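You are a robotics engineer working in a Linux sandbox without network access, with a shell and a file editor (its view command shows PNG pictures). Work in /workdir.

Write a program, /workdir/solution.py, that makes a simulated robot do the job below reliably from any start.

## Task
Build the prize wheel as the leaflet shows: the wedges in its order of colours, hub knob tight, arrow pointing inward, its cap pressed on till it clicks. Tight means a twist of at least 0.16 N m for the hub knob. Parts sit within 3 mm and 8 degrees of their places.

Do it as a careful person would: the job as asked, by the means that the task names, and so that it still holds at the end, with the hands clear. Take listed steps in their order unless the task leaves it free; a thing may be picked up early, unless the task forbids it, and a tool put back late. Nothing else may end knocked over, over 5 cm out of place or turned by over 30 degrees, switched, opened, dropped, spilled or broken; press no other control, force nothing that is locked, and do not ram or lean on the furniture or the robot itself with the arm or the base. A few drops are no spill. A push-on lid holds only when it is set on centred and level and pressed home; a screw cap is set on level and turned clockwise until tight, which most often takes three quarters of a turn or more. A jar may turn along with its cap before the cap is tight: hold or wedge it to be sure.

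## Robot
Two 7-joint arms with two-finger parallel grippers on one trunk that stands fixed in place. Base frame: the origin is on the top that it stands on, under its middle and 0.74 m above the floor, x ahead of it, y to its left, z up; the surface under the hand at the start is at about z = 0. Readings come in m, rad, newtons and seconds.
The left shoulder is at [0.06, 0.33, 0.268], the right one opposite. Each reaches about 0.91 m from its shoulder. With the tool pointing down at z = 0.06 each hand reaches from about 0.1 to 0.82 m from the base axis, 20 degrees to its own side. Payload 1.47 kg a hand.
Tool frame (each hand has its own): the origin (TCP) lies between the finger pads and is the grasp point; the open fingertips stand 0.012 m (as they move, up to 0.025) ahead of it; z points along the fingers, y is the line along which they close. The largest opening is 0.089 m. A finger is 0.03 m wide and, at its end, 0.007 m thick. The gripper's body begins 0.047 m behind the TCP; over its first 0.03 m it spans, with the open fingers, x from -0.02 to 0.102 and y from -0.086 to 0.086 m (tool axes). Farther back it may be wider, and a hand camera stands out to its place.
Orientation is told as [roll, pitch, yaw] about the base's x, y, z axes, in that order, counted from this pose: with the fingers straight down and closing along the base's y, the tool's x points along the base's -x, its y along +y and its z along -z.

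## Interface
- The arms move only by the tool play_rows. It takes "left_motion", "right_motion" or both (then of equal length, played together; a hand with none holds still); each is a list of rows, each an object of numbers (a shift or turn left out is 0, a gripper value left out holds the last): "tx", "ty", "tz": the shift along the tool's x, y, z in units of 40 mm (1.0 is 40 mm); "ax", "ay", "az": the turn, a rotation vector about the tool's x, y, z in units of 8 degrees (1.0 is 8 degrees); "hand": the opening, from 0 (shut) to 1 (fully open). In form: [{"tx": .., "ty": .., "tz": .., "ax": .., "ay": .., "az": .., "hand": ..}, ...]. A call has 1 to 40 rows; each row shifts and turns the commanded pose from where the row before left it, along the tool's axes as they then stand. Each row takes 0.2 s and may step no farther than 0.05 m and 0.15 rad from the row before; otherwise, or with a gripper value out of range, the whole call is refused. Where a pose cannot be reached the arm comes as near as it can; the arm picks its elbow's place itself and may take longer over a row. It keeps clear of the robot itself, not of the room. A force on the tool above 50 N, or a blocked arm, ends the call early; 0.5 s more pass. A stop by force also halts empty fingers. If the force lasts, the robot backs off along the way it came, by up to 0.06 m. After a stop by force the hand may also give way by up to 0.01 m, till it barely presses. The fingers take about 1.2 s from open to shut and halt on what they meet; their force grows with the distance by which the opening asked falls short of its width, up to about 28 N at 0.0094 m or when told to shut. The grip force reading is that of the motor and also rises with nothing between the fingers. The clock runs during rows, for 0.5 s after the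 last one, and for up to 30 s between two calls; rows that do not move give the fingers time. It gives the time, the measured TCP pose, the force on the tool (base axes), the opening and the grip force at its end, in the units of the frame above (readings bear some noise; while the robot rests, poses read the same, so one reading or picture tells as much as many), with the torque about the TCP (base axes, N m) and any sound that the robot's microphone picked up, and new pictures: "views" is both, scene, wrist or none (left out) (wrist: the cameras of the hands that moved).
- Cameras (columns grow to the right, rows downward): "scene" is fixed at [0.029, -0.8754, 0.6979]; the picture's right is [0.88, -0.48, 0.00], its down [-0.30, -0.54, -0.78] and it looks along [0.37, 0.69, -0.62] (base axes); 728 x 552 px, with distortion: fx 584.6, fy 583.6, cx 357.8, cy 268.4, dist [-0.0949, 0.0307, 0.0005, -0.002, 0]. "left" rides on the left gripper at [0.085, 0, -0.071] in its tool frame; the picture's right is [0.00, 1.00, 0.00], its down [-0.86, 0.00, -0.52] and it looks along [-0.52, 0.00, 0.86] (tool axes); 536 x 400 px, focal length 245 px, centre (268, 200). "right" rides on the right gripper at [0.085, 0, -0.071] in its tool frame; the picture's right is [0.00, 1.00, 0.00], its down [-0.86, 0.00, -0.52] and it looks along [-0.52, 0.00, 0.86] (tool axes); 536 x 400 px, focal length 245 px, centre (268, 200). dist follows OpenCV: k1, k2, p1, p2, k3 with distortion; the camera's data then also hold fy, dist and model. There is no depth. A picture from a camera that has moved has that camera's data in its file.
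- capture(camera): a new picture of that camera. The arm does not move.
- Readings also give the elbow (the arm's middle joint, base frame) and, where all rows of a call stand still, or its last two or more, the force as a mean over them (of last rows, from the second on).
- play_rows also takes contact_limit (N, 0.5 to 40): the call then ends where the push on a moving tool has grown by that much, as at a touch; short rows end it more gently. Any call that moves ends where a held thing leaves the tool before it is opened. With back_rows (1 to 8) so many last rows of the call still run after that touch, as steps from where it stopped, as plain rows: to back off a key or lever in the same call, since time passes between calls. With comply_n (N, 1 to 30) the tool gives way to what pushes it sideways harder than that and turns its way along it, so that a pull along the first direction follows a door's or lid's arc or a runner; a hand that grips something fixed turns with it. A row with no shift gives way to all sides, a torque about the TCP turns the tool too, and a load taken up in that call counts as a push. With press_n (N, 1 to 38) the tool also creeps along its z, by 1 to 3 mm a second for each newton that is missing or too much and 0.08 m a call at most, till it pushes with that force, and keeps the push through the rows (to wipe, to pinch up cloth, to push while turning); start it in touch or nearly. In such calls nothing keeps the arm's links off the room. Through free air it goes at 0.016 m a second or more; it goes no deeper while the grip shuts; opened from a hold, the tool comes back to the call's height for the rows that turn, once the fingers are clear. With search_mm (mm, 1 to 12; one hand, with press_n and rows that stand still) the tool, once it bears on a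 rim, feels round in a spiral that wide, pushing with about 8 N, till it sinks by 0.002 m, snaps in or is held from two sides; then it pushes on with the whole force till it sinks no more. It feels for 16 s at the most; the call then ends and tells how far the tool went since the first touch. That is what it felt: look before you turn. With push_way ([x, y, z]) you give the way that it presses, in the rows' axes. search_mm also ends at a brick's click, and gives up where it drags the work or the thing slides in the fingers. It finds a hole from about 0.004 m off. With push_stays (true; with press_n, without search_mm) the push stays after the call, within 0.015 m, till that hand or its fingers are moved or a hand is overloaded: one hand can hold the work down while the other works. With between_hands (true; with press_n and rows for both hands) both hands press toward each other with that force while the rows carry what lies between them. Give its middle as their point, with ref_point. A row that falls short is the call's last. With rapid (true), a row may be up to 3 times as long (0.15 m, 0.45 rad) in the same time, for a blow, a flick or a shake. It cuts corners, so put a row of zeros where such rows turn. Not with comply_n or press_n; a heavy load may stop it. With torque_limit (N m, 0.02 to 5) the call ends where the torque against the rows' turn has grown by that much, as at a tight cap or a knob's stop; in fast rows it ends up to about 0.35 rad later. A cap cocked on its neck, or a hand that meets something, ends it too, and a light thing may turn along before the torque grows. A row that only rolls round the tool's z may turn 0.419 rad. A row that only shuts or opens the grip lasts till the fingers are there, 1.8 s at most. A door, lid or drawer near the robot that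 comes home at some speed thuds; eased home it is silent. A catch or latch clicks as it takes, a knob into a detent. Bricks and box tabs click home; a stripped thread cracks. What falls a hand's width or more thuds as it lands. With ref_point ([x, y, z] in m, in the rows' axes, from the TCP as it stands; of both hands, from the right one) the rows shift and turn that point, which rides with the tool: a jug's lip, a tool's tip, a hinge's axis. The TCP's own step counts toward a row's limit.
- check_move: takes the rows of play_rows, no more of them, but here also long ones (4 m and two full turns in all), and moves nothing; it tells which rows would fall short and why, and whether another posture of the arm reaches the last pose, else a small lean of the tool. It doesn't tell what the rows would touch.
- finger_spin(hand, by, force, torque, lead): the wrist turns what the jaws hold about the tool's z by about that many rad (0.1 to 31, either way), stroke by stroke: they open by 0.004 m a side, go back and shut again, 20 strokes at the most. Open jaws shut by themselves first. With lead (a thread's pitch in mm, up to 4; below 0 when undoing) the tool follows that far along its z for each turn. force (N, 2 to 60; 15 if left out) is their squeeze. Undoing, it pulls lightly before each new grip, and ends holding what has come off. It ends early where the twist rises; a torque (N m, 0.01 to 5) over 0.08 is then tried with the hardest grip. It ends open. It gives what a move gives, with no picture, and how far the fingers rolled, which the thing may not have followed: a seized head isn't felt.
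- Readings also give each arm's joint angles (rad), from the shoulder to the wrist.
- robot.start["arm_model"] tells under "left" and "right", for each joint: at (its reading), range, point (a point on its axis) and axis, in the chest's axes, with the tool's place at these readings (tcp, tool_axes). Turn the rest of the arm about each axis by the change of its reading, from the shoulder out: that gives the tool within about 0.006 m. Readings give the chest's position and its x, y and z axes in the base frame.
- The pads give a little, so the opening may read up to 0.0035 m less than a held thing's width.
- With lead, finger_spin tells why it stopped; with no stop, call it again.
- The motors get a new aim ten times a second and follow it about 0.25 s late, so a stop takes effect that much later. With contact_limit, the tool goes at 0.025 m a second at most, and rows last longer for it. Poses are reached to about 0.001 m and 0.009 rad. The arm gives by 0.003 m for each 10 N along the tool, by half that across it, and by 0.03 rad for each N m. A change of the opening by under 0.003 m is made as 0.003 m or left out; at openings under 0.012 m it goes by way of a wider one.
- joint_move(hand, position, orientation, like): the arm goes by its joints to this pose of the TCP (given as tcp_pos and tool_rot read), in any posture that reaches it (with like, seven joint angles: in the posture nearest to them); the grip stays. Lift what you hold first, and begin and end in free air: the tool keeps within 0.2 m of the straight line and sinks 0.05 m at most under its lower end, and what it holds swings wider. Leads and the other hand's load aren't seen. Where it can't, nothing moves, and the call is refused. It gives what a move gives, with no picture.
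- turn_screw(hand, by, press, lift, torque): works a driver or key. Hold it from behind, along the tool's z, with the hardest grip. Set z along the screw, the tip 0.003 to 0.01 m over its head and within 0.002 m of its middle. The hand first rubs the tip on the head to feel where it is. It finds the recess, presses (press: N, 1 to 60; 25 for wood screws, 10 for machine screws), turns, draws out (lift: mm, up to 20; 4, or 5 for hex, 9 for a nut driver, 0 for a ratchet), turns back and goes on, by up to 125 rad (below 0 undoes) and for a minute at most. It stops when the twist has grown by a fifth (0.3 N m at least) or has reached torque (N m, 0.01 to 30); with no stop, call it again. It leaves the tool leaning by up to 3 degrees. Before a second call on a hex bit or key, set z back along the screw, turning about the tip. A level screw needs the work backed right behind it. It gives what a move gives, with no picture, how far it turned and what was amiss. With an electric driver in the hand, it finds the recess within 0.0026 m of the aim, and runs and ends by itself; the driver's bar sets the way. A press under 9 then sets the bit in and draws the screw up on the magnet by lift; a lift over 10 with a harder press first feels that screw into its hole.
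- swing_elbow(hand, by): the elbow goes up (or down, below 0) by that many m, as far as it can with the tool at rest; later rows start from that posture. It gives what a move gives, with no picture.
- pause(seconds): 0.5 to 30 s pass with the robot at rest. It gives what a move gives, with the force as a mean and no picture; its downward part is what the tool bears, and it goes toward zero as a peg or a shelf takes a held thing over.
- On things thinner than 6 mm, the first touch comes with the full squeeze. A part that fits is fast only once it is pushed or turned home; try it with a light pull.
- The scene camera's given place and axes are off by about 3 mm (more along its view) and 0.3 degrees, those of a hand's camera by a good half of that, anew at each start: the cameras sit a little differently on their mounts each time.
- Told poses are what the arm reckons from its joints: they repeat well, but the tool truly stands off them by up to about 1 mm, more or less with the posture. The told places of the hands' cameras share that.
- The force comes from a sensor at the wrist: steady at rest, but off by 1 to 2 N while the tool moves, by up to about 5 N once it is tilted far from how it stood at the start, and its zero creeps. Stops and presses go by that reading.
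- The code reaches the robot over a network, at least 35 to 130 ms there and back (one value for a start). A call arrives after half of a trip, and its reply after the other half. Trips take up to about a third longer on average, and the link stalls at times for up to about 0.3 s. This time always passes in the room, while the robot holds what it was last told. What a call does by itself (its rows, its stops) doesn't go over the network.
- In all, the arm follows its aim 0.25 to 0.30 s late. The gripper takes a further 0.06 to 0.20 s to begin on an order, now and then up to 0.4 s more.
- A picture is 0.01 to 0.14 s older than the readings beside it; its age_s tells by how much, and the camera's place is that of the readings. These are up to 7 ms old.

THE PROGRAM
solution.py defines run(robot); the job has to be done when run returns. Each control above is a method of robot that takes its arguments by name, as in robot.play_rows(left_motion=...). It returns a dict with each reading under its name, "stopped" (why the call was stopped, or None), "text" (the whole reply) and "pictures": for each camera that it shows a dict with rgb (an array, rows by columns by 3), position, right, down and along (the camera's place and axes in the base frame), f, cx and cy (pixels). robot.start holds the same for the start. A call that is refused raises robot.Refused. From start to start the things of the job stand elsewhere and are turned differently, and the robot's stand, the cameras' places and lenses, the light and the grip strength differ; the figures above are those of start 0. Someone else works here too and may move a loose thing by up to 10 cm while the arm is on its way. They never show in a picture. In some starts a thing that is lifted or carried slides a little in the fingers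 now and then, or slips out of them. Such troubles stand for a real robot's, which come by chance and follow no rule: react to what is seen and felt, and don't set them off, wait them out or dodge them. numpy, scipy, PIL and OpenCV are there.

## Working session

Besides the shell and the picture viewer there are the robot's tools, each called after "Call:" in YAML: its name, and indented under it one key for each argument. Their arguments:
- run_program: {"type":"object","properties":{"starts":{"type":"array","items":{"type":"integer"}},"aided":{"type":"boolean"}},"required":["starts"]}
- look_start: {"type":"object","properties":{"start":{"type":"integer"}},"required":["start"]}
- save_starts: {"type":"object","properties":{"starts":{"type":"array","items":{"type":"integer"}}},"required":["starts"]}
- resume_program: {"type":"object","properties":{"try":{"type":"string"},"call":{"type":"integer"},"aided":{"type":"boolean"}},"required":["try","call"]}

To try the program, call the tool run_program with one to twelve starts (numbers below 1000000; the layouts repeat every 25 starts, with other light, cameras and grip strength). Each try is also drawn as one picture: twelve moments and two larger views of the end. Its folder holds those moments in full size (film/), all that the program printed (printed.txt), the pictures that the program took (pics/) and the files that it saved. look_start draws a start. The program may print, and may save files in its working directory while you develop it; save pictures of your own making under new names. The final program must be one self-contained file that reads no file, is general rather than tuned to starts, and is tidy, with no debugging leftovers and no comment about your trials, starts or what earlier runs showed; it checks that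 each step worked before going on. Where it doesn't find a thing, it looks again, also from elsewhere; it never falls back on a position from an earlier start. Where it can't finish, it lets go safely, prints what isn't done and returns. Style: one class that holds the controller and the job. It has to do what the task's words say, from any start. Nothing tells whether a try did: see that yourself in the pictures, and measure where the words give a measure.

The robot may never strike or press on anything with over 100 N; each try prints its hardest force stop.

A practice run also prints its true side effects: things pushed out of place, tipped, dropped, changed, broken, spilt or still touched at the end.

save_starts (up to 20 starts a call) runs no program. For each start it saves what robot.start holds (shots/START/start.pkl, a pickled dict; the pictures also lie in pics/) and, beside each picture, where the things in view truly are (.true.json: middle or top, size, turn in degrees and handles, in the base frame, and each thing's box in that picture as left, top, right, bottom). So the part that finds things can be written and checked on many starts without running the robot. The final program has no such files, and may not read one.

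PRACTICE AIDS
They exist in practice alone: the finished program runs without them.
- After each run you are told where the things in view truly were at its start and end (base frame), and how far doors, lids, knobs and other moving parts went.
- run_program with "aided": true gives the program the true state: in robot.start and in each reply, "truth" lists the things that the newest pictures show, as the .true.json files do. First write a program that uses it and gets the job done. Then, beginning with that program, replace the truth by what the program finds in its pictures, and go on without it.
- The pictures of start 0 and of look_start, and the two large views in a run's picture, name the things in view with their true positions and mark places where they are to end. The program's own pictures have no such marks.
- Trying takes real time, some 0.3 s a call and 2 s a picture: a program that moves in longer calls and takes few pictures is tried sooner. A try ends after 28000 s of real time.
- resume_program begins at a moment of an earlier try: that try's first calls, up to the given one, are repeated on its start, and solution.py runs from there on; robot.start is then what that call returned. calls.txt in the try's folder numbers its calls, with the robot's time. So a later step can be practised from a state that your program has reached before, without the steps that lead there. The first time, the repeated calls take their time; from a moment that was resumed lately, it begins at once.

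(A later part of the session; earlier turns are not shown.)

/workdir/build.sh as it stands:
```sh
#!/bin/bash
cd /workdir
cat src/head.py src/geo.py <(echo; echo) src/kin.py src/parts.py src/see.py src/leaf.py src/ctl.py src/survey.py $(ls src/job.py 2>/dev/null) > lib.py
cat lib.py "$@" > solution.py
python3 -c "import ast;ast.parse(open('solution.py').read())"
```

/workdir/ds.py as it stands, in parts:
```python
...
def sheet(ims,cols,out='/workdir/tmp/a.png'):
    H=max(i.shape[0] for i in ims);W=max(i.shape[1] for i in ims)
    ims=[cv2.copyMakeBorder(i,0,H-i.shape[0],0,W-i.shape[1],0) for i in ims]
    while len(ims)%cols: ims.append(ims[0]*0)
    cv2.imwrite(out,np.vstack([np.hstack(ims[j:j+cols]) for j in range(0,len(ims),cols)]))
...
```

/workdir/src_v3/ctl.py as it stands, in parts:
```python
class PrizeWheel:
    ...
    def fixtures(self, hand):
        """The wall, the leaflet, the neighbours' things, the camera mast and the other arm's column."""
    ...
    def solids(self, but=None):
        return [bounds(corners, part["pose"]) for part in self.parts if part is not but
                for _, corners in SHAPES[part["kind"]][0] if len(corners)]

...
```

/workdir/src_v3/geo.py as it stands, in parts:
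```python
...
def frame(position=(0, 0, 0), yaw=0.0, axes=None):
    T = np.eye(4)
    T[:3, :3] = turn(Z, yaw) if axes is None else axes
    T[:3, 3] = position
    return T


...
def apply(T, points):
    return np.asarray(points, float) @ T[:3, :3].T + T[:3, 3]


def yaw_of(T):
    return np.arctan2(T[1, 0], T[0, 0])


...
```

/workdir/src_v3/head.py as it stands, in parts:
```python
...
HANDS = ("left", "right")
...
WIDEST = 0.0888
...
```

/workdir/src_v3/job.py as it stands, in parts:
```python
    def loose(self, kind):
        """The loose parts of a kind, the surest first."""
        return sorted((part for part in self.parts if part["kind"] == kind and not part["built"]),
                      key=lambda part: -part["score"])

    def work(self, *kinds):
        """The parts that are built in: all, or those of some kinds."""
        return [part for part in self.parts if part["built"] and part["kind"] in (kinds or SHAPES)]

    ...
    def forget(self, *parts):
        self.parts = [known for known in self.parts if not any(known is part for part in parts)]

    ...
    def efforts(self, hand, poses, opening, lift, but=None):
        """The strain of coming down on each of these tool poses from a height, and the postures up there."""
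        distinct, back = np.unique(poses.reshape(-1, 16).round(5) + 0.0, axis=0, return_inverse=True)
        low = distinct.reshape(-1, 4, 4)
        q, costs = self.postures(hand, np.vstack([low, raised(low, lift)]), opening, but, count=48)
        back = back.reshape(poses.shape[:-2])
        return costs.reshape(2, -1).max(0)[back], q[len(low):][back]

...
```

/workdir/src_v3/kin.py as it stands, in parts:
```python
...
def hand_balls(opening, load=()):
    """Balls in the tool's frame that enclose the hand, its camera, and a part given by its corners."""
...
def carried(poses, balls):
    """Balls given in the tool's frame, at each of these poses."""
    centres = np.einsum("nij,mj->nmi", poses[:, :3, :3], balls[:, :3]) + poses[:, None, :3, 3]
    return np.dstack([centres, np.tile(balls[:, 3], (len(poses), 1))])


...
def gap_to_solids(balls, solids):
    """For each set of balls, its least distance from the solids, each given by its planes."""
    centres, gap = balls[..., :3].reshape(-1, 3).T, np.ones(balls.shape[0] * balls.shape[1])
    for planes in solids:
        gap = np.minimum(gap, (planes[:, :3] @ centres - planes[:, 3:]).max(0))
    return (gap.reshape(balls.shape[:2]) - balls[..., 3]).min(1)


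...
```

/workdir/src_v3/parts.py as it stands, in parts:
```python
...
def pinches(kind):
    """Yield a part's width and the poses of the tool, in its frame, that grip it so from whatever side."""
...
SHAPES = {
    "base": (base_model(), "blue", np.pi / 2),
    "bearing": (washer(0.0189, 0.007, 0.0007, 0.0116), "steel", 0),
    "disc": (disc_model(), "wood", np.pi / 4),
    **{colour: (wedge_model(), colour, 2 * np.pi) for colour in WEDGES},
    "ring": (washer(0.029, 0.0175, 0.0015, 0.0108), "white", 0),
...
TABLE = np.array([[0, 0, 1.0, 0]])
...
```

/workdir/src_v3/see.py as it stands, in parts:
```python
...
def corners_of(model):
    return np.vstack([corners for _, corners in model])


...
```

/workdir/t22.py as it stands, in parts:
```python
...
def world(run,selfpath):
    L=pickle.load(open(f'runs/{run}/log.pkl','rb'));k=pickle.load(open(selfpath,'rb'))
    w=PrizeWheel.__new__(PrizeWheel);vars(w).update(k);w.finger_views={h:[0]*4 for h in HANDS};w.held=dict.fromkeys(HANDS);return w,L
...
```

```bash
cd /workdir && cat src/ctl.py src/survey.py; cat t22.py ds.py; cat r.sh
```

```text
class PrizeWheel:
    """The controller of both arms, and the job."""

    def __init__(self, robot):
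        self.robot, self.state = robot, robot.start
        self.arms = {hand: arm_geometry(robot.start["arm_model"][hand], robot.start["chest position"])
                     for hand in HANDS}
        self.cast = {hand: table_tint(robot.start["pictures"][hand]["rgb"]) - TABLE_TINT for hand in HANDS}
        self.lens = dict.fromkeys(HANDS, LENS)
        self.finger_views = {hand: [] for hand in HANDS}
        self.held = dict.fromkeys(HANDS)
        self.leaflet, self.first_view, self.colours = None, None, ["wedges"]
        self.parts, self.sounds = [], ""
        self.last_seen, self.astray = None, False

    # Readings and pictures

    def tool(self, hand):
        axes = Rotation.from_euler("xyz", self.state[hand + "_tool_rot"]).as_matrix() @ DOWN
        return frame(self.state[hand + "_tcp_pos"], axes=axes)

    def joints(self, hand):
        return np.array(self.state[hand + "_joint angles"])

    def opening(self, hand):
        return self.state[hand + "_gripper_width"]

    def view(self, hand):
        """The newest picture of a hand's camera, prepared for finding colours and edges."""
        picture = self.state["pictures"][hand]
        axes = Rotation.from_matrix(np.c_[picture["right"], picture["down"], picture["along"]]).as_matrix()
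        tool = frame(self.state[hand + "_tcp_pos"], axes=axes @ LENS[:3, :3].T)
        view = prepare(picture, self.cast[hand])
        if self.opening(hand) > WIDEST - 0.0005 and len(self.finger_views[hand]) < 4:
            self.finger_views[hand].append({**view, "pose": LENS, "hidden": view["hidden"].copy()})
            fingers, support = refine(FINGERS, np.eye(4), self.finger_views[hand], [0.002] * 6, (8, 6, 4, 3, 2, 2))
            if support > 0.5:
                self.lens[hand] = inv(fingers) @ LENS
        view.update(tool=tool, pose=tool @ self.lens[hand])
        hide_fingers(view, self.opening(hand))
        return view

    def look(self, hand):
        self.play(hand, [{}], views="wrist")
        return self.view(hand)

    # What the arms have to keep clear of

    def fixtures(self, hand):
        """The wall, the leaflet, the neighbours' things, the camera mast and the other arm's column."""
        column = self.arms[other(hand)]["shoulder"]
        solids = [bounds(corners) for corners in (
            pillar((0, 0), 0.08, 0, 0.11), pillar((-0.08, 0), 0.08, 0, 1.0),
            pillar(column, 0.06, 0, 0.2), pillar(column, 0.085, 0.2, 0.33))]
        solids += [bounds(corners, self.leaflet) for corners in SURROUNDINGS]
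        return solids + [bounds(LEAFLET[0][1], self.leaflet, np.array([-0.262, 0, 0.15]) / 0.302)]

    def solids(self, but=None):
        return [bounds(corners, part["pose"]) for part in self.parts if part is not but
                for _, corners in SHAPES[part["kind"]][0] if len(corners)]

    def own_gap(self, hand, links, tool_balls):
        """The room between the hand or wrist and the same arm's column and upper arm."""
        column = bounds(pillar(self.arms[hand]["shoulder"], 0.05, 0, 0.32))
        far_end = np.concatenate([links[:, 6:], tool_balls], 1)
        return np.minimum(gap_to_solids(far_end, [column]), gap_to_balls(far_end, links[:, :2]) + 0.015)

    def body(self, hand, postures):
        """Balls that enclose the whole arm and what it holds, in each of these postures."""
        tools, links = forward(self.arms[hand], postures)
        held = self.held[hand]
        load = apply(held["pose"], corners_of(SHAPES[held["kind"]][0])[::3]) if held else ()
        return np.concatenate([links, carried(tools, hand_balls(self.opening(hand), load))], 1)

    def postures(self, hand, poses, opening, but=None, near=None, count=72):
        """For each tool pose the arm's best posture, and its strain: endless where there is none."""
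        arm, fixtures = self.arms[hand], self.fixtures(hand)
        balls = carried(poses, hand_balls(opening))
        bulky = balls[0, :, 3] > 0.01
        solids = fixtures + self.solids(but)
        crowded = (strain(gap_to_solids(balls[:, bulky], solids + [TABLE]), 0.03)
                   + strain(gap_to_solids(balls[:, ~bulky], solids), 0.01))
        usable = np.flatnonzero(np.isfinite(crowded))
        costs, best = np.full(len(poses), np.inf), np.zeros((len(poses), 7))
        index, q = inverse(arm, poses[usable], count)
        if len(q):
            index, links = usable[index], forward(arm, q)[1]
            outward = np.cross(Z, links[:, 6, :3] - arm["shoulder"])
            swing = np.sum((links[:, 2, :3] - arm["shoulder"]) * outward, 1) / norm(outward, axis=1)
            cost = (crowded[index] + strain(joint_margin(arm, q), JOINT_ROOM).sum(1) + strain(q[:, 3] - 0.42, 0.4)
                    + strain(gap_to_solids(links[:, 2:], fixtures + [TABLE]) - 0.01, 0.08)
                    + strain(self.own_gap(hand, links, balls[index][:, bulky]), 0.04)
                    + 20 * swing ** 2 + 0.15 * (q[:, 2] ** 2 + q[:, 4] ** 2))
            if near is not None:
                cost += 2 * np.abs(q - near).sum(1)
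            order = np.argsort(-cost)
            costs[index[order]], best[index[order]] = cost[order], q[order]
        return best, costs

    # Moves

    def play(self, hand, rows, **options):
        """Play rows, and tell why they were stopped, if they were."""
        self.state = self.robot.play_rows(**{hand + "_motion": rows}, **options)
        self.sounds += "".join(self.state["text"].partition("heard:")[2].splitlines()[:1])
        return self.state["stopped"] or ""

    def rows(self, hand, goal, step=0.03):
        """Rows along the straight way to a pose."""
        change = inv(self.tool(hand)) @ goal
        spin = Rotation.from_matrix(change[:3, :3]).as_rotvec()
        count = int(min(40, max(1, np.ceil(norm(change[:3, 3]) / step), np.ceil(norm(spin) / 0.12))))
        shifts = change[:3, 3] @ Rotation.from_rotvec(np.outer(np.arange(count), spin / count)).as_matrix()
        return [dict(zip(("tx", "ty", "tz", "ax", "ay", "az"),
                         map(float, np.r_[shift / 0.04, np.degrees(spin) / 8] / count))) for shift in shifts]

    def move(self, hand, goal, step=0.03, opening=None, **options):
        """Go straight to a pose, and tell why that was stopped, if it was."""
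        rows = self.rows(hand, goal, step)
        if opening is not None:
            rows[0]["hand"] = min(opening / WIDEST, 1.0)
        return self.play(hand, rows, **options)

    def reaches(self, hand, goal):
        """Whether the robot itself holds the straight way to a pose to be in reach."""
        text = self.robot.check_move(**{hand + "_motion": self.rows(hand, goal)})["text"]
        if "fall short" in text: print("   SHORT", text[:200])  #D
        return "fall short" not in text

    def rise(self, hand, height, **options):
        return self.move(hand, raised(self.tool(hand), height), **options)

    def grip(self, hand, opening):
        self.play(hand, [{"hand": min(opening / WIDEST, 1.0)}])

    def settle(self, hand, goal, within=0.00035):
        """Step toward a pose till the readings agree with it."""
        for _ in range(4):
            error = inv(self.tool(hand)) @ goal
            if (norm((goal - self.tool(hand))[:2, 3]) < within and norm(error[:3, 3]) < 0.001
                    and Rotation.from_matrix(error[:3, :3]).magnitude() < 0.008):
                return
            self.move(hand, goal, 0.01)

    def route(self, hand, goal, blockers=None):
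        """Postures by way of which the arm gets to a goal without touching anything."""
        arm, start = self.arms[hand], self.joints(hand)
        fixtures, solids = self.fixtures(hand), self.solids() + [TABLE]
        stops, checked = [start, goal], {}

        def clear(a, b):
            q = between(stops[a], stops[b])
            balls, tcp = self.body(hand, q), forward(arm, q)[0][:, :3, 3]
            gaps = [(gap_to_solids(balls[:, 2:], fixtures), 0.025), (gap_to_solids(balls[:, 6:], solids), 0.015),
                    (self.own_gap(hand, balls[:, :8], balls[:, 8:]), 0.01)]
            if blockers is not None:
                gaps.append((gap_to_balls(balls, blockers), 0.02))
            ends = [k for k, stop in ((0, a), (-1, b)) if stop < 2]
            straight = np.linspace(tcp[0], tcp[-1], 20)
            return (all(gap.min() > min([wanted, *(gap[ends] - 0.003)]) for gap, wanted in gaps)
                    and norm(tcp[:, None] - straight, axis=2).min(1).max() < 0.15
                    and tcp[:, 2].min() > tcp[[0, -1], 2].min() - 0.035)

        if clear(0, 1):
            return [goal]
        for q in np.linspace(start, goal, 5):
            T = forward(arm, q)[0][0]
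            outward = (T[:3, 3] - arm["shoulder"]) * [1, 1, 0]
            inward = outward * (0.33 / norm(outward) - 1)
            poses = np.array([frame(pull * inward + lift * Z) @ T for pull in (0, 1) for lift in (0, 0.05, 0.13, 0.28)])
            found, costs = self.postures(hand, poses, self.opening(hand), near=q, count=48)
            stops += list(found[np.isfinite(costs)])
        steps = np.array(stops)[:, None] - stops
        effort = 0.8 + np.abs(steps).max(2) + 0.2 * norm(steps, axis=2)
        queue, reached = [(0.0, [0])], set()
        while queue:
            spent, way = heapq.heappop(queue)
            if way[-1] in reached or (len(way) > 1 and not clear(*way[-2:])):
                continue
            if way[-1] == 1:
                return [stops[k] for k in way[1:]]
            reached.add(way[-1])
            for k in set(range(len(stops))) - reached:
                ahead = effort[k, 1] * (k != 1) - effort[way[-1], 1] * (len(way) > 1)
                heapq.heappush(queue, (spent + effort[way[-1], k] + ahead, way + [k]))
        return None

    def follow(self, hand, route, halvings=2):
        """Go from posture to posture, in halves where a whole step is refused; tells whether that worked."""
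        for q in route:
            T = forward(self.arms[hand], q)[0][0]
            angles = Rotation.from_matrix(T[:3, :3] @ DOWN).as_euler("xyz")
            try:
                self.state = self.robot.joint_move(hand=hand, position=T[:3, 3].tolist(),
                                                   orientation=angles.tolist(), like=q.tolist())
            except self.robot.Refused:
                if not (halvings and self.follow(hand, [(self.joints(hand) + q) / 2, q], halvings - 1)):
                    return False
            if self.state["stopped"]:
                return False
        return True

    def give_way(self, hand, swept):
        """Take an idle arm out of the room that the other one needs."""
        if gap_to_balls(self.body(hand, self.joints(hand)), swept)[0] > 0.1:
            return True
        shoulder = self.arms[hand]["shoulder"]
        choices = product(np.arange(-0.3, 2.0, 0.3), (0.23, 0.3, 0.45, 0.58), (0.33, 0.45), (np.pi, 1.2, -1.2))
        poses = np.array([frame([*shoulder[:2], height], np.sign(shoulder[1]) * bearing) @ frame([radius, 0, 0], yaw)
                          @ frame(axes=DOWN) for bearing, radius, height, yaw in choices])
        q, costs = self.postures(hand, poses, self.opening(hand), count=48)
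        gaps, way = gap_to_balls(self.body(hand, q), swept), np.abs(q - self.joints(hand)).max(1)
        costs += strain(gaps - 0.02, 0.25) + 60 * np.maximum(0.11 - gaps, 0) + 0.2 * way
        blockers = self.body(other(hand), self.joints(other(hand)))[0]
        for k in ranked(costs)[:10]:
            route = self.route(hand, q[k], blockers)
            if way[k] < 0.05 or (route and self.follow(hand, route)):
                return True
        return gap_to_balls(self.body(hand, self.joints(hand)), swept)[0] > 0.06

    def travel(self, hand, goal, then=None):
        """Go through free air to a posture, with room to go on to another one; tell whether that worked."""
        route = self.route(hand, goal)
        if route is None:
            return False
        stops = [self.joints(hand), *route, goal if then is None else then]
        swept = self.body(hand, np.vstack([between(a, b, 0.25) for a, b in zip(stops, stops[1:])])).reshape(-1, 4)
        return self.give_way(other(hand), swept[swept[:, 3] != 0.004]) and self.follow(hand, route)

    # Finding things

    def find_room(self):
        """Find the base and the leaflet, which tells where the wall is; gives the views and the base's place."""
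        views = [self.view(hand) for hand in HANDS]
        self.first_view = views[0]
        for spin in (0.7, -1.4, 0.7, None):
            fit, base = max([cover("base", blob, view) for view in views for blob in blobs(colour_mask(view, "blue"))]
                            + [(0, None)], key=lambda item: item[0])
            if fit > 0.75:
                self.leaflet, sure = find_leaflet(views, base[:3, 3])
                if sure > 0.35:
                    return views, base[:3, 3]
            for hand in HANDS if spin else ():
                roomy_side = -np.sign(self.joints(hand)[6] * self.arms[hand]["sign"][6])
                self.move(hand, self.tool(hand) @ frame(yaw=spin * roomy_side))
                views.append(self.look(hand))
        raise RuntimeError("the base and its leaflet are not to be seen")

    def screens(self, hand, view):
        """The parts of a picture that are taken up by the robot, the leaflet and what a hand holds."""
        mask = np.zeros_like(view["hidden"])
        things = [pillar(self.arms[side]["shoulder"], radius, 0, top)
                  for side in HANDS for radius, top in ((0.068, 0.015), (0.05, 0.3))]
        things += [pillar((0, 0), 0.05, 0, 0.1), pillar((0, 0), 0.08, 0.08, 0.1), apply(self.leaflet, LEAFLET[0][1])]
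        things += [ball[:3] + ball[3] * np.vstack([np.eye(3), -np.eye(3), box([-0.58] * 3, [0.58] * 3)])
                   for ball in self.body(other(hand), self.joints(other(hand)))[0]]
        things += [apply(self.tool(side) @ held["pose"], corners_of(SHAPES[held["kind"]][0]))
                   for side, held in self.held.items() if held]
        for corners in things:
            ahead = apply(inv(view["pose"]), corners)[:, 2] > 0.02
            if ahead.any():
                paint(mask, view, corners[ahead])
        return mask

    def survey(self, cells, height):
        """Yield views from above, each showing as many of these places as can be, till all have been seen."""
        (x0, y0), (x1, y1) = WORK_AREA
        poses = np.array([self.leaflet @ frame([x, y, height], yaw) @ frame(axes=DOWN)
                          for x in np.arange(x0, x1, 0.13) for y in np.arange(y0 + 0.05, y1, 0.13)
                          for yaw in np.arange(8) * np.pi / 4])
        stations = []
        for hand in HANDS:
            reach = norm(poses[:, :2, 3] - self.arms[hand]["shoulder"][:2], axis=1)
            within = poses[(reach > 0.25) & (reach < 0.66)]
            for T, q, cost in zip(within, *self.postures(hand, within, WIDEST, count=36)):
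                if cost < 2:
                    shown = in_sight({**self.first_view, "pose": T @ LENS}, cells, 1.55 * (height + 0.07))
                    stations.append((hand, q, cost, shown))
        need = np.ones(len(cells))
        while stations:
            gains = [shown @ need / (6 + cost + np.abs(q - self.joints(hand)).max())
                     for hand, q, cost, shown in stations]
            hand, q, _, shown = stations.pop(int(np.argmax(gains)))
            if shown @ need < 0.9:
                return
            if self.travel(hand, q):
                seen = self.look(hand)
                seen["hidden"] |= self.screens(hand, seen)
                need[shown] *= 0.5
                need[in_sight(seen, cells, 1.6 * (height + 0.07))] = 0
                yield seen

    def circle_round(self, spot, distance=0.205):
        """Yield close views of a place from up to three sides."""
        poses = np.array([frame(spot, yaw) @ frame(axes=DOWN @ turn(Y, lean)) @ frame(-apply(LENS, distance * Z))
                          for yaw in np.arange(12) * np.pi / 6 for lean in (0, 0.4, 0.8)])
        stations = [(hand, q, cost + lean_cost(T[None])[0] / 4, (T @ LENS)[:3, 3]) for hand in HANDS
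                    for T, q, cost in zip(poses, *self.postures(hand, poses, WIDEST, count=48)) if np.isfinite(cost)]
        taken = []
        while stations and len(taken) < 3:
            costs = [cost + 0.2 * np.abs(q - self.joints(hand)).max()
                     + sum(40 * max(0.15 - norm(eye - before), 0) + 2 * (hand != used) for used, before in taken)
                     for hand, q, cost, eye in stations]
            hand, q, _, eye = stations.pop(int(np.argmin(costs)))
            if self.travel(hand, q):
                taken.append((hand, eye))
                seen = self.look(hand)
                yield without(seen, self.screens(hand, seen))

    def work_cells(self):
        """Places on the table where a part may lie."""
        (x0, y0), (x1, y1) = WORK_AREA
        grid = np.mgrid[x0 + 0.04:x1:0.05, y0 + 0.03:y1:0.05, 0:1].reshape(3, -1).T
        cells = apply(self.leaflet, grid[(grid[:, 0] < -0.02) | (np.abs(grid[:, 1]) > 0.23)])
        return np.array([cell for cell in cells if cell[0] > 0.02 and self.on_table(cell)])

    def on_table(self, point):
        """Whether a place lies where the kit is laid out, and not at the robot's own feet."""
        local = apply(inv(self.leaflet), point)[:2]
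        feet = np.array([[0, 0]] + [self.arms[hand]["shoulder"][:2] for hand in HANDS])
        within = (local > WORK_AREA[0]).all() and (local < WORK_AREA[1]).all()
        return within and norm(feet - point[:2], axis=1).min() > 0.08


import sys,lib
from ds import *
lib.LOG=[];lib.vec=lambda T:(np.r_[T[:3,3],Rotation.from_matrix(T[:3,:3]).as_rotvec()]*1e3).round(1);lib.show=lambda *a:0
def world(run,selfpath):
    L=pickle.load(open(f'runs/{run}/log.pkl','rb'));k=pickle.load(open(selfpath,'rb'))
    w=PrizeWheel.__new__(PrizeWheel);vars(w).update(k);w.finger_views={h:[0]*4 for h in HANDS};w.held=dict.fromkeys(HANDS);return w,L
def view_at(w,L,c):
    w.state=L[c][2];h=[x for x in w.state['pictures'] if x in HANDS][0];v=w.view(h);return without(v,w.screens(h,v))
def pics(L,a,b): return [c for c in range(a,min(b,len(L))) if L[c][2] and L[c][2].get('pictures')]
def tile(w,v,kind,spot,c,r=.06,px=250):
    uv=project(v,np.array(spot));s=int(245*r/norm(v['pose'][:3,3]-spot));im=v['rgb'][:,:,::-1].copy();out=[]
    m=np.zeros_like(im);m[v['off table']>OFF_TABLE]=90;m[colour_mask(v,SHAPES[kind][1])>0]=(0,160,160);m[v['hidden']>0]=(80,0,0)
    for p,_ in w.strays(kind,v,np.array(spot)): cv2.drawContours(m,cv2.findContours(p,0,1)[0],-1,(0,0,255),1)
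    for x in (im,m):
        x=cv2.resize(cv2.getRectSubPix(x,(2*s,2*s),tuple(map(float,uv))),(px,px),interpolation=cv2.INTER_CUBIC);cv2.putText(x,str(c),(2,14),0,.5,(0,0,255),1);out.append(x)
    return np.vstack(out)
if __name__=='__main__':
    ims=[]
    w,L=world('025_start67','runs/022_start67/self274.pkl');w.forget(*w.loose('spacer'))
    for c in pics(L,15,23): ims.append(tile(w,view_at(w,L,c),'spacer',[.266,-.072,.005],c))
    w,L=world('025_start67','runs/025_start67/self416.pkl');w.forget(*w.loose('post'))
    for c in pics(L,158,173): ims.append(tile(w,view_at(w,L,c),'post',[.55,.141,.008],c))
    sheet(ims,5)
from fake import *
from lay import things
import glob
NAME={'wheel base':'base','thrust bearing':'bearing','wheel disc':'disc','keeper ring':'ring','brass spacer':'spacer','pointer post':'post','pointer arrow':'arrow','hub knob':'knob','pointer cap':'cap',**{c+' wedge':c for c in WEDGES}}
def tpose(t):
    k=NAME.get(t['name'],t['name']);T=frame([*t['centre'][:2],t['foot_top_z'][0]],np.radians(t['yaw']))
    if k in WEDGES: T=T@frame([.0878-.0605,0,0])
    if k=='arrow': T=T@frame([.02,0,0],np.pi)
    return k,T
def dedupe(L): return list({(t['name'],tuple(t['centre'])):t for t in L}.values())
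def views_of(log,w=None):
    class R: start=log[0][2]
    w=PrizeWheel(R);V=w.find_room()
    for v,h in zip(V,HANDS): v['hidden']|=w.screens(h,v);v['hand']=h
    for n,k,r in log[1:]:
        w.state=r
        for h in (r.get('pictures') or {}):
            if h in HANDS: v=w.view(h);v['hidden']|=w.screens(h,v);v['hand']=h;V.append(v)
    return w,V
def dataset():
    D={}
    for i in range(25): D[i]=([('start',{},start(i))],things(i))
    for f in sorted(glob.glob('runs/006_*/log.pkl')):
        i=int(f.split('start')[1].split('/')[0]);log=pickle.load(open(f,'rb'))[0]
        D[i]=(log,dedupe(things(i)+[t for _,_,r in log for t in r.get('truth',[])]))
    return D
def sheet(ims,cols,out='/workdir/tmp/a.png'):
    H=max(i.shape[0] for i in ims);W=max(i.shape[1] for i in ims)
    ims=[cv2.copyMakeBorder(i,0,H-i.shape[0],0,W-i.shape[1],0) for i in ims]
    while len(ims)%cols: ims.append(ims[0]*0)
    cv2.imwrite(out,np.vstack([np.hstack(ims[j:j+cols]) for j in range(0,len(ims),cols)]))
def overlay(v,model,T,px=200,text='',size=None,dots=True):
    e=visible_edges(model,T,v)
    if len(e)==0: return np.zeros((px,px,3),np.uint8)
    uv,n=edge_normals(v,T,e);c=(uv.min(0)+uv.max(0))/2;size=size or int(np.ptp(uv,axis=0).max()*1.3+14);sc=px/size
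    M=np.array([[sc,0,px/2-c[0]*sc],[0,sc,px/2-c[1]*sc]])
    im=cv2.warpAffine((255*(v['rgb'][:,:,::-1]/255.)**.75).astype(np.uint8),M,(px,px),flags=cv2.INTER_CUBIC)
    o,s=trace(v,uv,n,2)
    for p,oo,ss in list(zip(uv,o,s))[::2 if px<300 else 1]*dots:
        q=M@[*p,1];cv2.circle(im,(int(q[0]*16),int(q[1]*16)),12,(0,255,0) if abs(oo)<.9 and ss>FAINT_EDGE else (0,0,255),-1,cv2.LINE_AA,4)
    for k,t in enumerate(text.split('\n')): cv2.putText(im,t,(2,12+13*k),0,.42,(0,0,0),3);cv2.putText(im,t,(2,12+13*k),0,.42,(255,255,255),1)
    return im
if __name__=='__main__':
    D=dataset();out={}
    for i,(log,tr) in D.items():
        w,V=views_of(log);tr=[tpose(t) for t in tr];out[i]=(w.leaflet,V,tr)
        if len(log)>1: print(i,len(V),[(k,apply(inv(w.leaflet),T[:3,3])[:2].round(2).tolist()) for k,T in tr if k not in SHAPES],[k for k in SHAPES if k not in dict(tr)],[(inv(LENS)@w.lens[h])[:3,3]*1e3 for h in HANDS])
    pickle.dump(out,open('tmp/ds.pkl','wb'))
    import collections
    S=collections.defaultdict(list)
    for i,(L,V,tr) in out.items():
        for k,T in tr:
            if k not in SHAPES: continue
            for v in V:
                if in_sight(v,T[None,:3,3],.6)[0]:
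                    m=cv2.erode(silhouette(SHAPES[k][0],T,v),np.ones((3,3),np.uint8))>0
                    if m.sum()<10: continue
                    a=np.radians(v['hue'][m]);s=v['saturation'][m];c=np.median(np.c_[s*np.cos(a),s*np.sin(a)],0)
                    S[k].append((wrap(np.arctan2(c[1],c[0])-.9)*57.3+51.6,norm(c),np.median(v['light'][m]),np.median(v['off table'][m]),colour_mask(v,SHAPES[k][1])[m].mean()))
    for k,a in S.items():
        a=np.array(a);print(k,len(a),*[n+str(np.percentile(a[:,j],[0,5,50,95,100]).round(2 if j else 0).tolist()) for j,n in enumerate(['hue','sat','L','off','frac'])])
def vec(T): return np.r_[T[:3,3],Rotation.from_matrix(T[:3,:3]).as_rotvec()]*1e3
def dimfit(build,d0,sets,free=(1,1,0,0,0,0),iters=(3,2,2,2),prior=.2):
    """sets: [(T,views)] sharing dimensions"""
    keys=list(d0);d=np.array([d0[k] for k in keys],float);free=np.array(free,float);Ts=[T for T,_ in sets];n=len(sets)
    B=lambda d:build(**{k:x*1e-3 for k,x in zip(keys,d)})
    flat=lambda M: np.vstack([e for e,_ in M])
    for reach in iters:
        M=B(d);A=flat(M);Ms=[flat(B(d+u*1e-4)) for u in np.eye(len(d))]
        k=0;Mi=[]
        for e,c in M: Mi.append((np.c_[e,np.arange(k,k+len(e))],c));k+=len(e)
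        rows=[]
        for j,(T,(_,views)) in enumerate(zip(Ts,sets)):
          for v in views:
            e=visible_edges(Mi,T,v)
            if len(e)==0: continue
            idx=e[:,12].astype(int);uv,nn=edge_normals(v,T,e);o,s=trace(v,uv,nn,reach);J=np.zeros((len(e),6*n+len(d)))
            J[:,6*j:6*j+6]=np.transpose([((project(v,apply(nudged(T,u*1e-5),e[:,:3]))-uv)*nn).sum(1)/1e-2*(f>0) for u,f in zip(np.eye(6),free)])
            J[:,6*n:]=np.transpose([((project(v,apply(T,m[idx,:3]))-uv)*nn).sum(1)/1e-4 if len(m)==len(A) else uv[:,0]*0 for m in Ms])
            rows.append(np.c_[J,o,s])
        rows=np.vstack(rows);J,o,s=rows[:,:-2],rows[:,-2],rows[:,-1];st=np.zeros(J.shape[1])
        for sc in np.array([1,.6,.4,.3,.25])*reach:
            w=np.clip((s-2)/6,0,1)/(1+((o-J@st)/sc)**2)**2
            st=np.linalg.solve((J.T*w)@J+np.diag(np.r_[[1e-3,1e-3,.2,1e-3,1e-3,1e-4]*n,[prior]*len(d)]),(J.T*w)@o)
        Ts=[nudged(T,st[6*j:6*j+6]*1e-3) for j,T in enumerate(Ts)];d=d+st[6*n:]
    r=o-J@st
    print({k:round(float(x),2) for k,x in zip(keys,d)},'sup',np.mean((abs(r)<.9)&(s>2)).round(2),'rms',np.sqrt((w*r*r).sum()/w.sum()).round(2))
    return B(d),Ts
#!/bin/bash
grep -v "fits\|in hand\|sight\|lower\|^  File\|^    [a-z~^]\|strays\|seen\|at grasp\|push\|socket\|firmly\|spin\|turned\|pulled" runs/$1*/out.txt | sed 's/np.float64//g' | cut -c1-${2:-200}
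```

```bash
cd /workdir && ./build.sh dev_job.py && ls runs/037_start117 | head -30 && tail -30 runs/037_start117/out.txt | cut -c1-220; cat src/kin.py | sed -n 60,140p
```

```text
calls.txt
film
film.png
log.pkl
out.txt
pics
printed.txt
self127.pkl
self147.pkl
self162.pkl
self183.pkl
self229.pkl
self248.pkl
self269.pkl
self285.pkl
self304.pkl
self325.pkl
self350.pkl
self369.pkl
self47.pkl
self72.pkl
shown.pkl
solution.py
      fits [0.92 0.97] [ 0.1 -0.2 -0.1 -0.  -0.1  0. ] [-0.1 -0.1 -0.4 -0.  -0.5 -3. ]
   in hand 0.92 [ 0.1 -0.2 -0.1 -0.  -0.1  0. ] 0.0159 
   sight disc 0.75 [-0.3  0.   0.5 -0.4 -0.1 -2.3] 32.3
   socket 0.8 [ 0.5  0.4  0.  -0.   0.  -0.5] 114
      fits [0.86 0.93] [ 0.4  0.1  0.   0.  -0.3  4.1] [ 0.2  0.1 -0.2 -0.  -0.6  5. ]
   in hand 0.86 [ 0.4  0.1  0.   0.  -0.3  4.1] 0.0159 
   lower 0 [-0.1  0.5  0.4 -3.5  2.9 -3.6] [0.0, -0.1, 0.6] [-0.01, 0.03, 0.01] stopped in row 1
   shows post 0.85 0.77 [ 0.4 -0.3  0.1  0.   0.  -0.3] 117
t=798.6 c370 arrow right 0.45 direct lean 0.0 yaw -3.14
   seen 0.99 [ 0.2 -1.9 -0.  -0.   0.  -4.3]
   at grasp 0.72 [ 525.  -405.4   -0.2   -0.     0.  -797.2] [-0.7  0.2 -0.1  3.   3.   3.4] 
STOPPED 377 joint_move stopped (right hand): the held thing left the tool; the commanded pose is now the measured one
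   LOST arrow [ 521.7 -144.6  134.7 2521.6 1863.    -0.4] 
   looked for arrow 382 [] [[0.545, -0.148], [0.545, -0.149]]
   strays 384 2
   strays 386 2
   strays 389 2
      any 11.6/0.85/89 11.5/0.84/88 11.4/0.84/88 11.0/0.82/88 11.0/0.82/88 11.0/0.82/88 10.9/0.85/90 10.7/0.84/90 9.1/0.74/88 9.0/0.74/88
   examined arrow 0.85 [  553.   -167.2    12.9 -1351.8 -1083.5  1401.2] 89
Traceback (most recent call last):
  File "solution.py", line 1925, in build
    self.fit(kind)
    ~~~~~~~~^^^^^^
  File "solution.py", line 1856, in fit
    self.rescue(part)
    ~~~~~~~~~~~^^^^^^
  File "solution.py", line 1605, in rescue
    raise RuntimeError(f"the {part['kind']} lies where it cannot be gripped")
RuntimeError: the arrow lies where it cannot be gripped
Stopped, because the arrow lies where it cannot be gripped. Not fitted: arrow, cap.
              np.arctan2(np.sum(x5 * y4, 1), np.sum(x5 * x4, 1)), q6, np.pi - roll]
    q = np.vstack([q, q * [1, -1, 1, 1, 1, 1, 1] + [np.pi, 0, np.pi, 0, 0, 0, 0]]) * arm["sign"]
    centre = arm["limits"].mean(1)
    q = wrap(q - centre) + centre
    usable = joint_margin(arm, q).min(1) > 0.06
    return np.tile(index, 2)[usable], q[usable]


def joint_margin(arm, postures):
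    return np.minimum(postures - arm["limits"][:, 0], arm["limits"][:, 1] - postures)


def hand_balls(opening, load=()):
    """Balls in the tool's frame that enclose the hand, its camera, and a part given by its corners."""
    balls = [(0, 0, -0.2, 0.048), (0, 0, -0.15, 0.048), (0, 0, -0.1, 0.045), (-0.04, 0, -0.15, 0.035),
             (0.055, 0, -0.11, 0.025)] + [(0.082, y, -0.069, 0.022) for y in (-0.045, -0.015, 0.015, 0.045)]
    for side in (1, -1):
        tip, y = fingertip(opening), side * opening / 2
        balls += [(0, side * 0.03, -0.075, 0.028), (0, y + side * 0.018, tip - 0.066, 0.022)]
        balls += [(x, y + side * radius, tip - back, radius)
                  for x in (-0.01, 0, 0.01) for back, radius in ((0.004, 0.004), (0.016, 0.005), (0.032, 0.006))]
    return np.array(balls + [(*corner, 0) for corner in load])


def dots(points):
    """Points as balls of no size."""
    return np.pad(points, [(0, 0), (0, 1)])


def carried(poses, balls):
    """Balls given in the tool's frame, at each of these poses."""
    centres = np.einsum("nij,mj->nmi", poses[:, :3, :3], balls[:, :3]) + poses[:, None, :3, 3]
    return np.dstack([centres, np.tile(balls[:, 3], (len(poses), 1))])


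def bounds(corners, T=np.eye(4), slant=-Z):
    """Ten planes that enclose these corners at pose T, as rows of outward normal and offset."""
    normals = np.vstack([np.c_[circle(1, count=8), np.zeros(8)], Z, slant]) @ T[:3, :3].T
    return np.c_[normals, (apply(T, corners) @ normals.T).max(0)]


def pillar(centre, radius, low, high):
    return prism(circle(radius, centre[:2], 16), low, high, 1)[1]


def gap_to_solids(balls, solids):
    """For each set of balls, its least distance from the solids, each given by its planes."""
    centres, gap = balls[..., :3].reshape(-1, 3).T, np.ones(balls.shape[0] * balls.shape[1])
    for planes in solids:
        gap = np.minimum(gap, (planes[:, :3] @ centres - planes[:, 3:]).max(0))
    return (gap.reshape(balls.shape[:2]) - balls[..., 3]).min(1)


def gap_to_balls(balls, others):
    """For each set of balls, its least distance from the others."""
    distance = norm(balls[:, :, None, :3] - others[..., None, :, :3], axis=-1)
    return (distance - balls[:, :, None, 3] - others[..., None, :, 3]).min((1, 2))


def strain(gap, wanted):
    """A cost that is nil with the wanted room, grows as it shrinks, and is endless without any."""
    return np.where(gap > 0, 3 * np.maximum(1 - gap / wanted, 0) ** 2, np.inf)


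def ranked(costs):
    return np.argsort(costs)[:np.isfinite(costs).sum()]


def between(start, goal, step=0.04):
    """Postures on the even way from one to another."""
    return np.linspace(start, goal, int(np.abs((goal - start) * [1, 1, 1, 1, 0.6, 0.6, 0.3]).max() / step) + 3)


def other(hand):
    return HANDS[hand == "left"]


def box(low, high):
    return np.stack(np.meshgrid(*zip(low, high)), -1).reshape(-1, 3)
```

```bash
cd /workdir && cat dev_job.py dev_x4.py tmp/d.py; grep -n "def fingertip" -A12 src/*.py
```

```text
import pickle,time,traceback,sys
SHOWN=[];LOG=[]
def vec(T): return (np.r_[T[:3,3],Rotation.from_matrix(T[:3,:3]).as_rotvec()]*1e3).round(1)
def words(r): return [l for l in r['text'].split('\n') if not l.startswith(('t:','left_','right_','chest','right joints','left joints','stopped in row'))]
def sounds(r): return [l for l in r['text'].split('\n') if 'heard' in l]
def show(v,model,T,text,px=300):
    e=visible_edges(model,T,v)
    if len(e)==0: return
    uv,n=edge_normals(v,T,e);c=(uv.min(0)+uv.max(0))/2;size=int(np.ptp(uv,axis=0).max()*1.15+40);sc=px/size
    M=np.array([[sc,0,px/2-c[0]*sc],[0,sc,px/2-c[1]*sc]])
    im=cv2.warpAffine((255*(v['rgb'][:,:,::-1]/255.)**.75).astype(np.uint8),M,(px,px),flags=cv2.INTER_CUBIC)
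    o,s=trace(v,uv,n,2)
    for p,oo,ss in zip(uv,o,s):
        q=M@[*p,1];cv2.circle(im,(int(q[0]*16),int(q[1]*16)),10,(0,255,0) if abs(oo)<.9 and ss>FAINT_EDGE else (0,0,255),-1,cv2.LINE_AA,4)
    text=f'{len(SHOWN)} c{len(LOG)-1} {text}';cv2.putText(im,text,(2,14),0,.5,(0,0,0),3);cv2.putText(im,text,(2,14),0,.5,(255,255,255),1)
    SHOWN.append(cv2.imencode('.jpg',im,[1,92])[1])
def spy(robot):
    class R:
        start=robot.start;Refused=robot.Refused
        def __getattr__(s,name):
            def call(**k):
                try: r=getattr(robot,name)(**k)
                except robot.Refused as e:
                    LOG.append((name,k,None));print('REFUSED',name,k.get('hand'),np.round(k.get('position',[0]),3),np.round(k.get('like',[0]),2),e);raise
                LOG.append((name,k,r))
                if r.get('stopped') and 'contact_limit' not in k: print('STOPPED',len(LOG)-1,name,r['stopped'][:200])
                return r
            return call
    return R()
STOPS=[]
def dev_stop(why):
    print('SETBACK',why,len(LOG));STOPS.append(why)
    if len(STOPS)>4 or 'lost' in why: raise KeyboardInterrupt(why)
def stamp(r): return (r['t'],r['left_tcp_pos'],r['right_tcp_pos'])
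def dev_done(w):
    LOOKS[0]=0
    w.stamp=stamp(w.state);k={k:v for k,v in vars(w).items() if k not in ('robot','state','finger_views')}
    k['first_view']={a:b for a,b in w.first_view.items() if a in('dist','focal','centre','hidden','pose','tool')};pickle.dump(k,open(f'self{len(LOG)-1+OFFSET}.pkl','wb'))
LOOKS=[0];MAXLOOKS=45
def dev_lost(w,kind):
    LOOKS[0]+=1
    if LOOKS[0]>MAXLOOKS: dev_stop('lost '+kind)
OFFSET=0
def resume(w):
    PrizeWheel.take_stock=lambda s:0
    import glob
    global OFFSET
    a=stamp(ROBOT.start);best=(1e9,)
    for s in sorted(glob.glob('/workdir/runs/*/self*.pkl'))[::-1]:
        if int(s.split('/')[-2][:3])<18: continue
        k=pickle.load(open(s,'rb'));b=k['stamp'];d=abs(a[0]-b[0])*.0005+norm(np.r_[a[1],a[2]]-np.r_[b[1],b[2]])
        if d<best[0]: best=(d,s,k)
    print('resumed',best[:2]);OFFSET=int(best[1].split('self')[-1][:-4]);vars(w).update(best[2]);w.robot=spy(ROBOT);w.state=ROBOT.start;w.finger_views={h:[0]*4 for h in HANDS}
    for k,v in dict(DEFAULTS).items(): vars(w).setdefault(k,v)
DEFAULTS={'astray':False}
def run(robot):
    global ROBOT
    ROBOT=robot
    import sys,io
    np.set_printoptions(precision=3,suppress=True,linewidth=200)
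    LOG.append(('start',{},robot.start));fresh=robot.start['t']<1;w=PrizeWheel(spy(robot)) if fresh else PrizeWheel.__new__(PrizeWheel);fresh or resume(w);t0=time.time();out=sys.stdout;sys.stdout=open('out.txt','w')
    try: w.build()
    except BaseException: traceback.print_exc(file=sys.stdout)
    finally:
        sys.stdout.close();sys.stdout=out
        print('wall',round(time.time()-t0),'cpu',round(time.process_time()),'built',sum(p['built'] for p in w.parts),open('out.txt').read()[-90:] if sum(p['built'] for p in w.parts)<17 else '')
        pickle.dump(LOG,open('log.pkl','wb'));pickle.dump(SHOWN,open('shown.pkl','wb'))
old_seat=PrizeWheel.seat
def seat(w,hand):
    kind=w.held[hand]['kind']
    if DROPS.get(kind):
        off=DROPS[kind].pop(0)
        if off=='flip':
            w.rise(hand,.02);w.move(hand,w.tool(hand)@frame(axes=turn(Y,.9)))
        elif off is not None:
            B=w.work('base')[0]['pose'];w.carry(hand,np.array([B@frame([*off,.05],k*np.pi/4) for k in range(8)]),0,.1)
        if w.holding(hand):
            print('FORCED DROP',kind,off,len(LOG));w.grip(hand,w.opening(hand)+.012);w.play(hand,[{}]*2);w.rise(hand,.03);w.grip(hand,0);w.holding(hand)
        return False
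    return old_seat(w,hand)
PrizeWheel.seat=seat

old_settle=PrizeWheel.settle
def settle(w,hand,*a,**k):
    old_settle(w,hand,*a,**k)
    if w.held[hand] and sys._getframe(1).f_code.co_name=='insert' and HOVER.get(w.held[hand]['kind']):
        kind=w.held[hand]['kind'];off=HOVER[kind].pop(0);w.move(hand,frame(np.array(off)/1e3)@w.tool(hand))
        print('FORCED DROP at hover',kind,off,len(LOG));w.grip(hand,w.opening(hand)+.012);w.play(hand,[{}]*2);w.rise(hand,.06);w.grip(hand,0);w.holding(hand);raise Dropped
PrizeWheel.settle=settle
class Dropped(Exception): pass
old_insert=PrizeWheel.insert
def insert(w,*a):
    try: return old_insert(w,*a)
    except Dropped: return None
PrizeWheel.insert=insert
import sys
HOVER={};DROPS={}
MAXLOOKS=10
SHIFTS={'arrow':(-.012,.01,0)};HOVER={'cap':[(0,0,0)]}
src/kin.py:3:def fingertip(opening):
src/kin.py-4-    """How far the fingertips stand ahead of the TCP at this opening."""
src/kin.py-5-    return np.sqrt(0.055 ** 2 - (opening / 2 - 0.0089) ** 2) - 0.03
src/kin.py-6-
src/kin.py-7-
src/kin.py-8-def arm_geometry(model, chest):
src/kin.py-9-    """An arm's links as they lie with all its joints at zero."""
src/kin.py-10-    R, shift, points, axes = np.eye(3), np.array(chest, float), [], []
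src/kin.py-11-    for axis, point, angle in zip(np.array(model["axis"]), np.array(model["point"]), model["at"]):
src/kin.py-12-        points.append(R @ point + shift)
src/kin.py-13-        axes.append(R @ axis)
src/kin.py-14-        back = turn(axis / norm(axis), -angle)
src/kin.py-15-        shift, R = shift + R @ (point - back @ point), R @ back
```

```bash
cd /workdir && cat > t31.py <<'E'
from t22 import *
np.set_printoptions(precision=3,suppress=True,linewidth=200)
w,L=world('037_start117','runs/037_start117/self369.pkl');w.state=L[389][2]
w.forget(*w.loose('arrow'))
v=np.array([553,-167.2,12.9,-1351.8,-1083.5,1401.2])/1e3
T=frame(v[:3],axes=Rotation.from_rotvec(v[3:]).as_matrix());print(T)
print('base',w.work('base')[0]['pose'][:3,3],yaw_of(w.work('base')[0]['pose']),'leaflet',w.leaflet[:3,3],yaw_of(w.leaflet), 'local',apply(inv(w.leaflet),T[:3,3]))
print('base-local',apply(inv(w.work('base')[0]['pose']),apply(T,corners_of(SHAPES['arrow'][0]))).round(3)[::4])
part={'kind':'arrow','pose':T,'score':2,'built':False};w.parts.append(part)
for width,poses in pinches('arrow'):
    opening,goals=min(width+.016,WIDEST),T@poses
    gaps=gap_to_solids(carried(goals,hand_balls(width)),[TABLE])
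    a,b,c=(goals[:,2,2]<-.75),(np.abs(goals[:,2,1])<.5),gaps>.0005
    u=a&b&c;print(width,len(poses),a.sum(),(a&b).sum(),u.sum())
    if u.sum():
        g=goals[u];balls=carried(g,hand_balls(opening));bulky=balls[0,:,3]>.01
        for nm,s in [('fix%d'%i,s) for i,s in enumerate(w.fixtures('right'))]+[('sol%d'%i,s) for i,s in enumerate(w.solids())]:
            gp=gap_to_solids(balls,[s])
            if gp.min()<=0: print(nm,(gp<=0).sum(),'of',len(gp),gp.max())
        for h in HANDS: print(h,np.isfinite(w.efforts(h,g,opening,.06)[0]).sum())
ims=[L[c][2]['pictures'][h]['rgb'][:,:,::-1] for c in (384,386,389) for h in HANDS if h in L[c][2]['pictures']]
sheet(ims,3)
E
python3 t31.py
```

```text
[[-0.018 -0.023 -1.     0.553]
 [ 0.973 -0.23  -0.012 -0.167]
 [-0.23  -0.973  0.026  0.013]
 [ 0.     0.     0.     1.   ]]
base [ 0.362  0.085 -0.001] -1.572386841446522 leaflet [0.59 0.08 0.  ] -0.0010212979789707773 local [-0.037 -0.247  0.013]
base-local [[0.26  0.192 0.026]
 [0.245 0.191 0.002]
 [0.203 0.18  0.003]]
0.02 384 0 0 0
0.06 384 84 84 0
```

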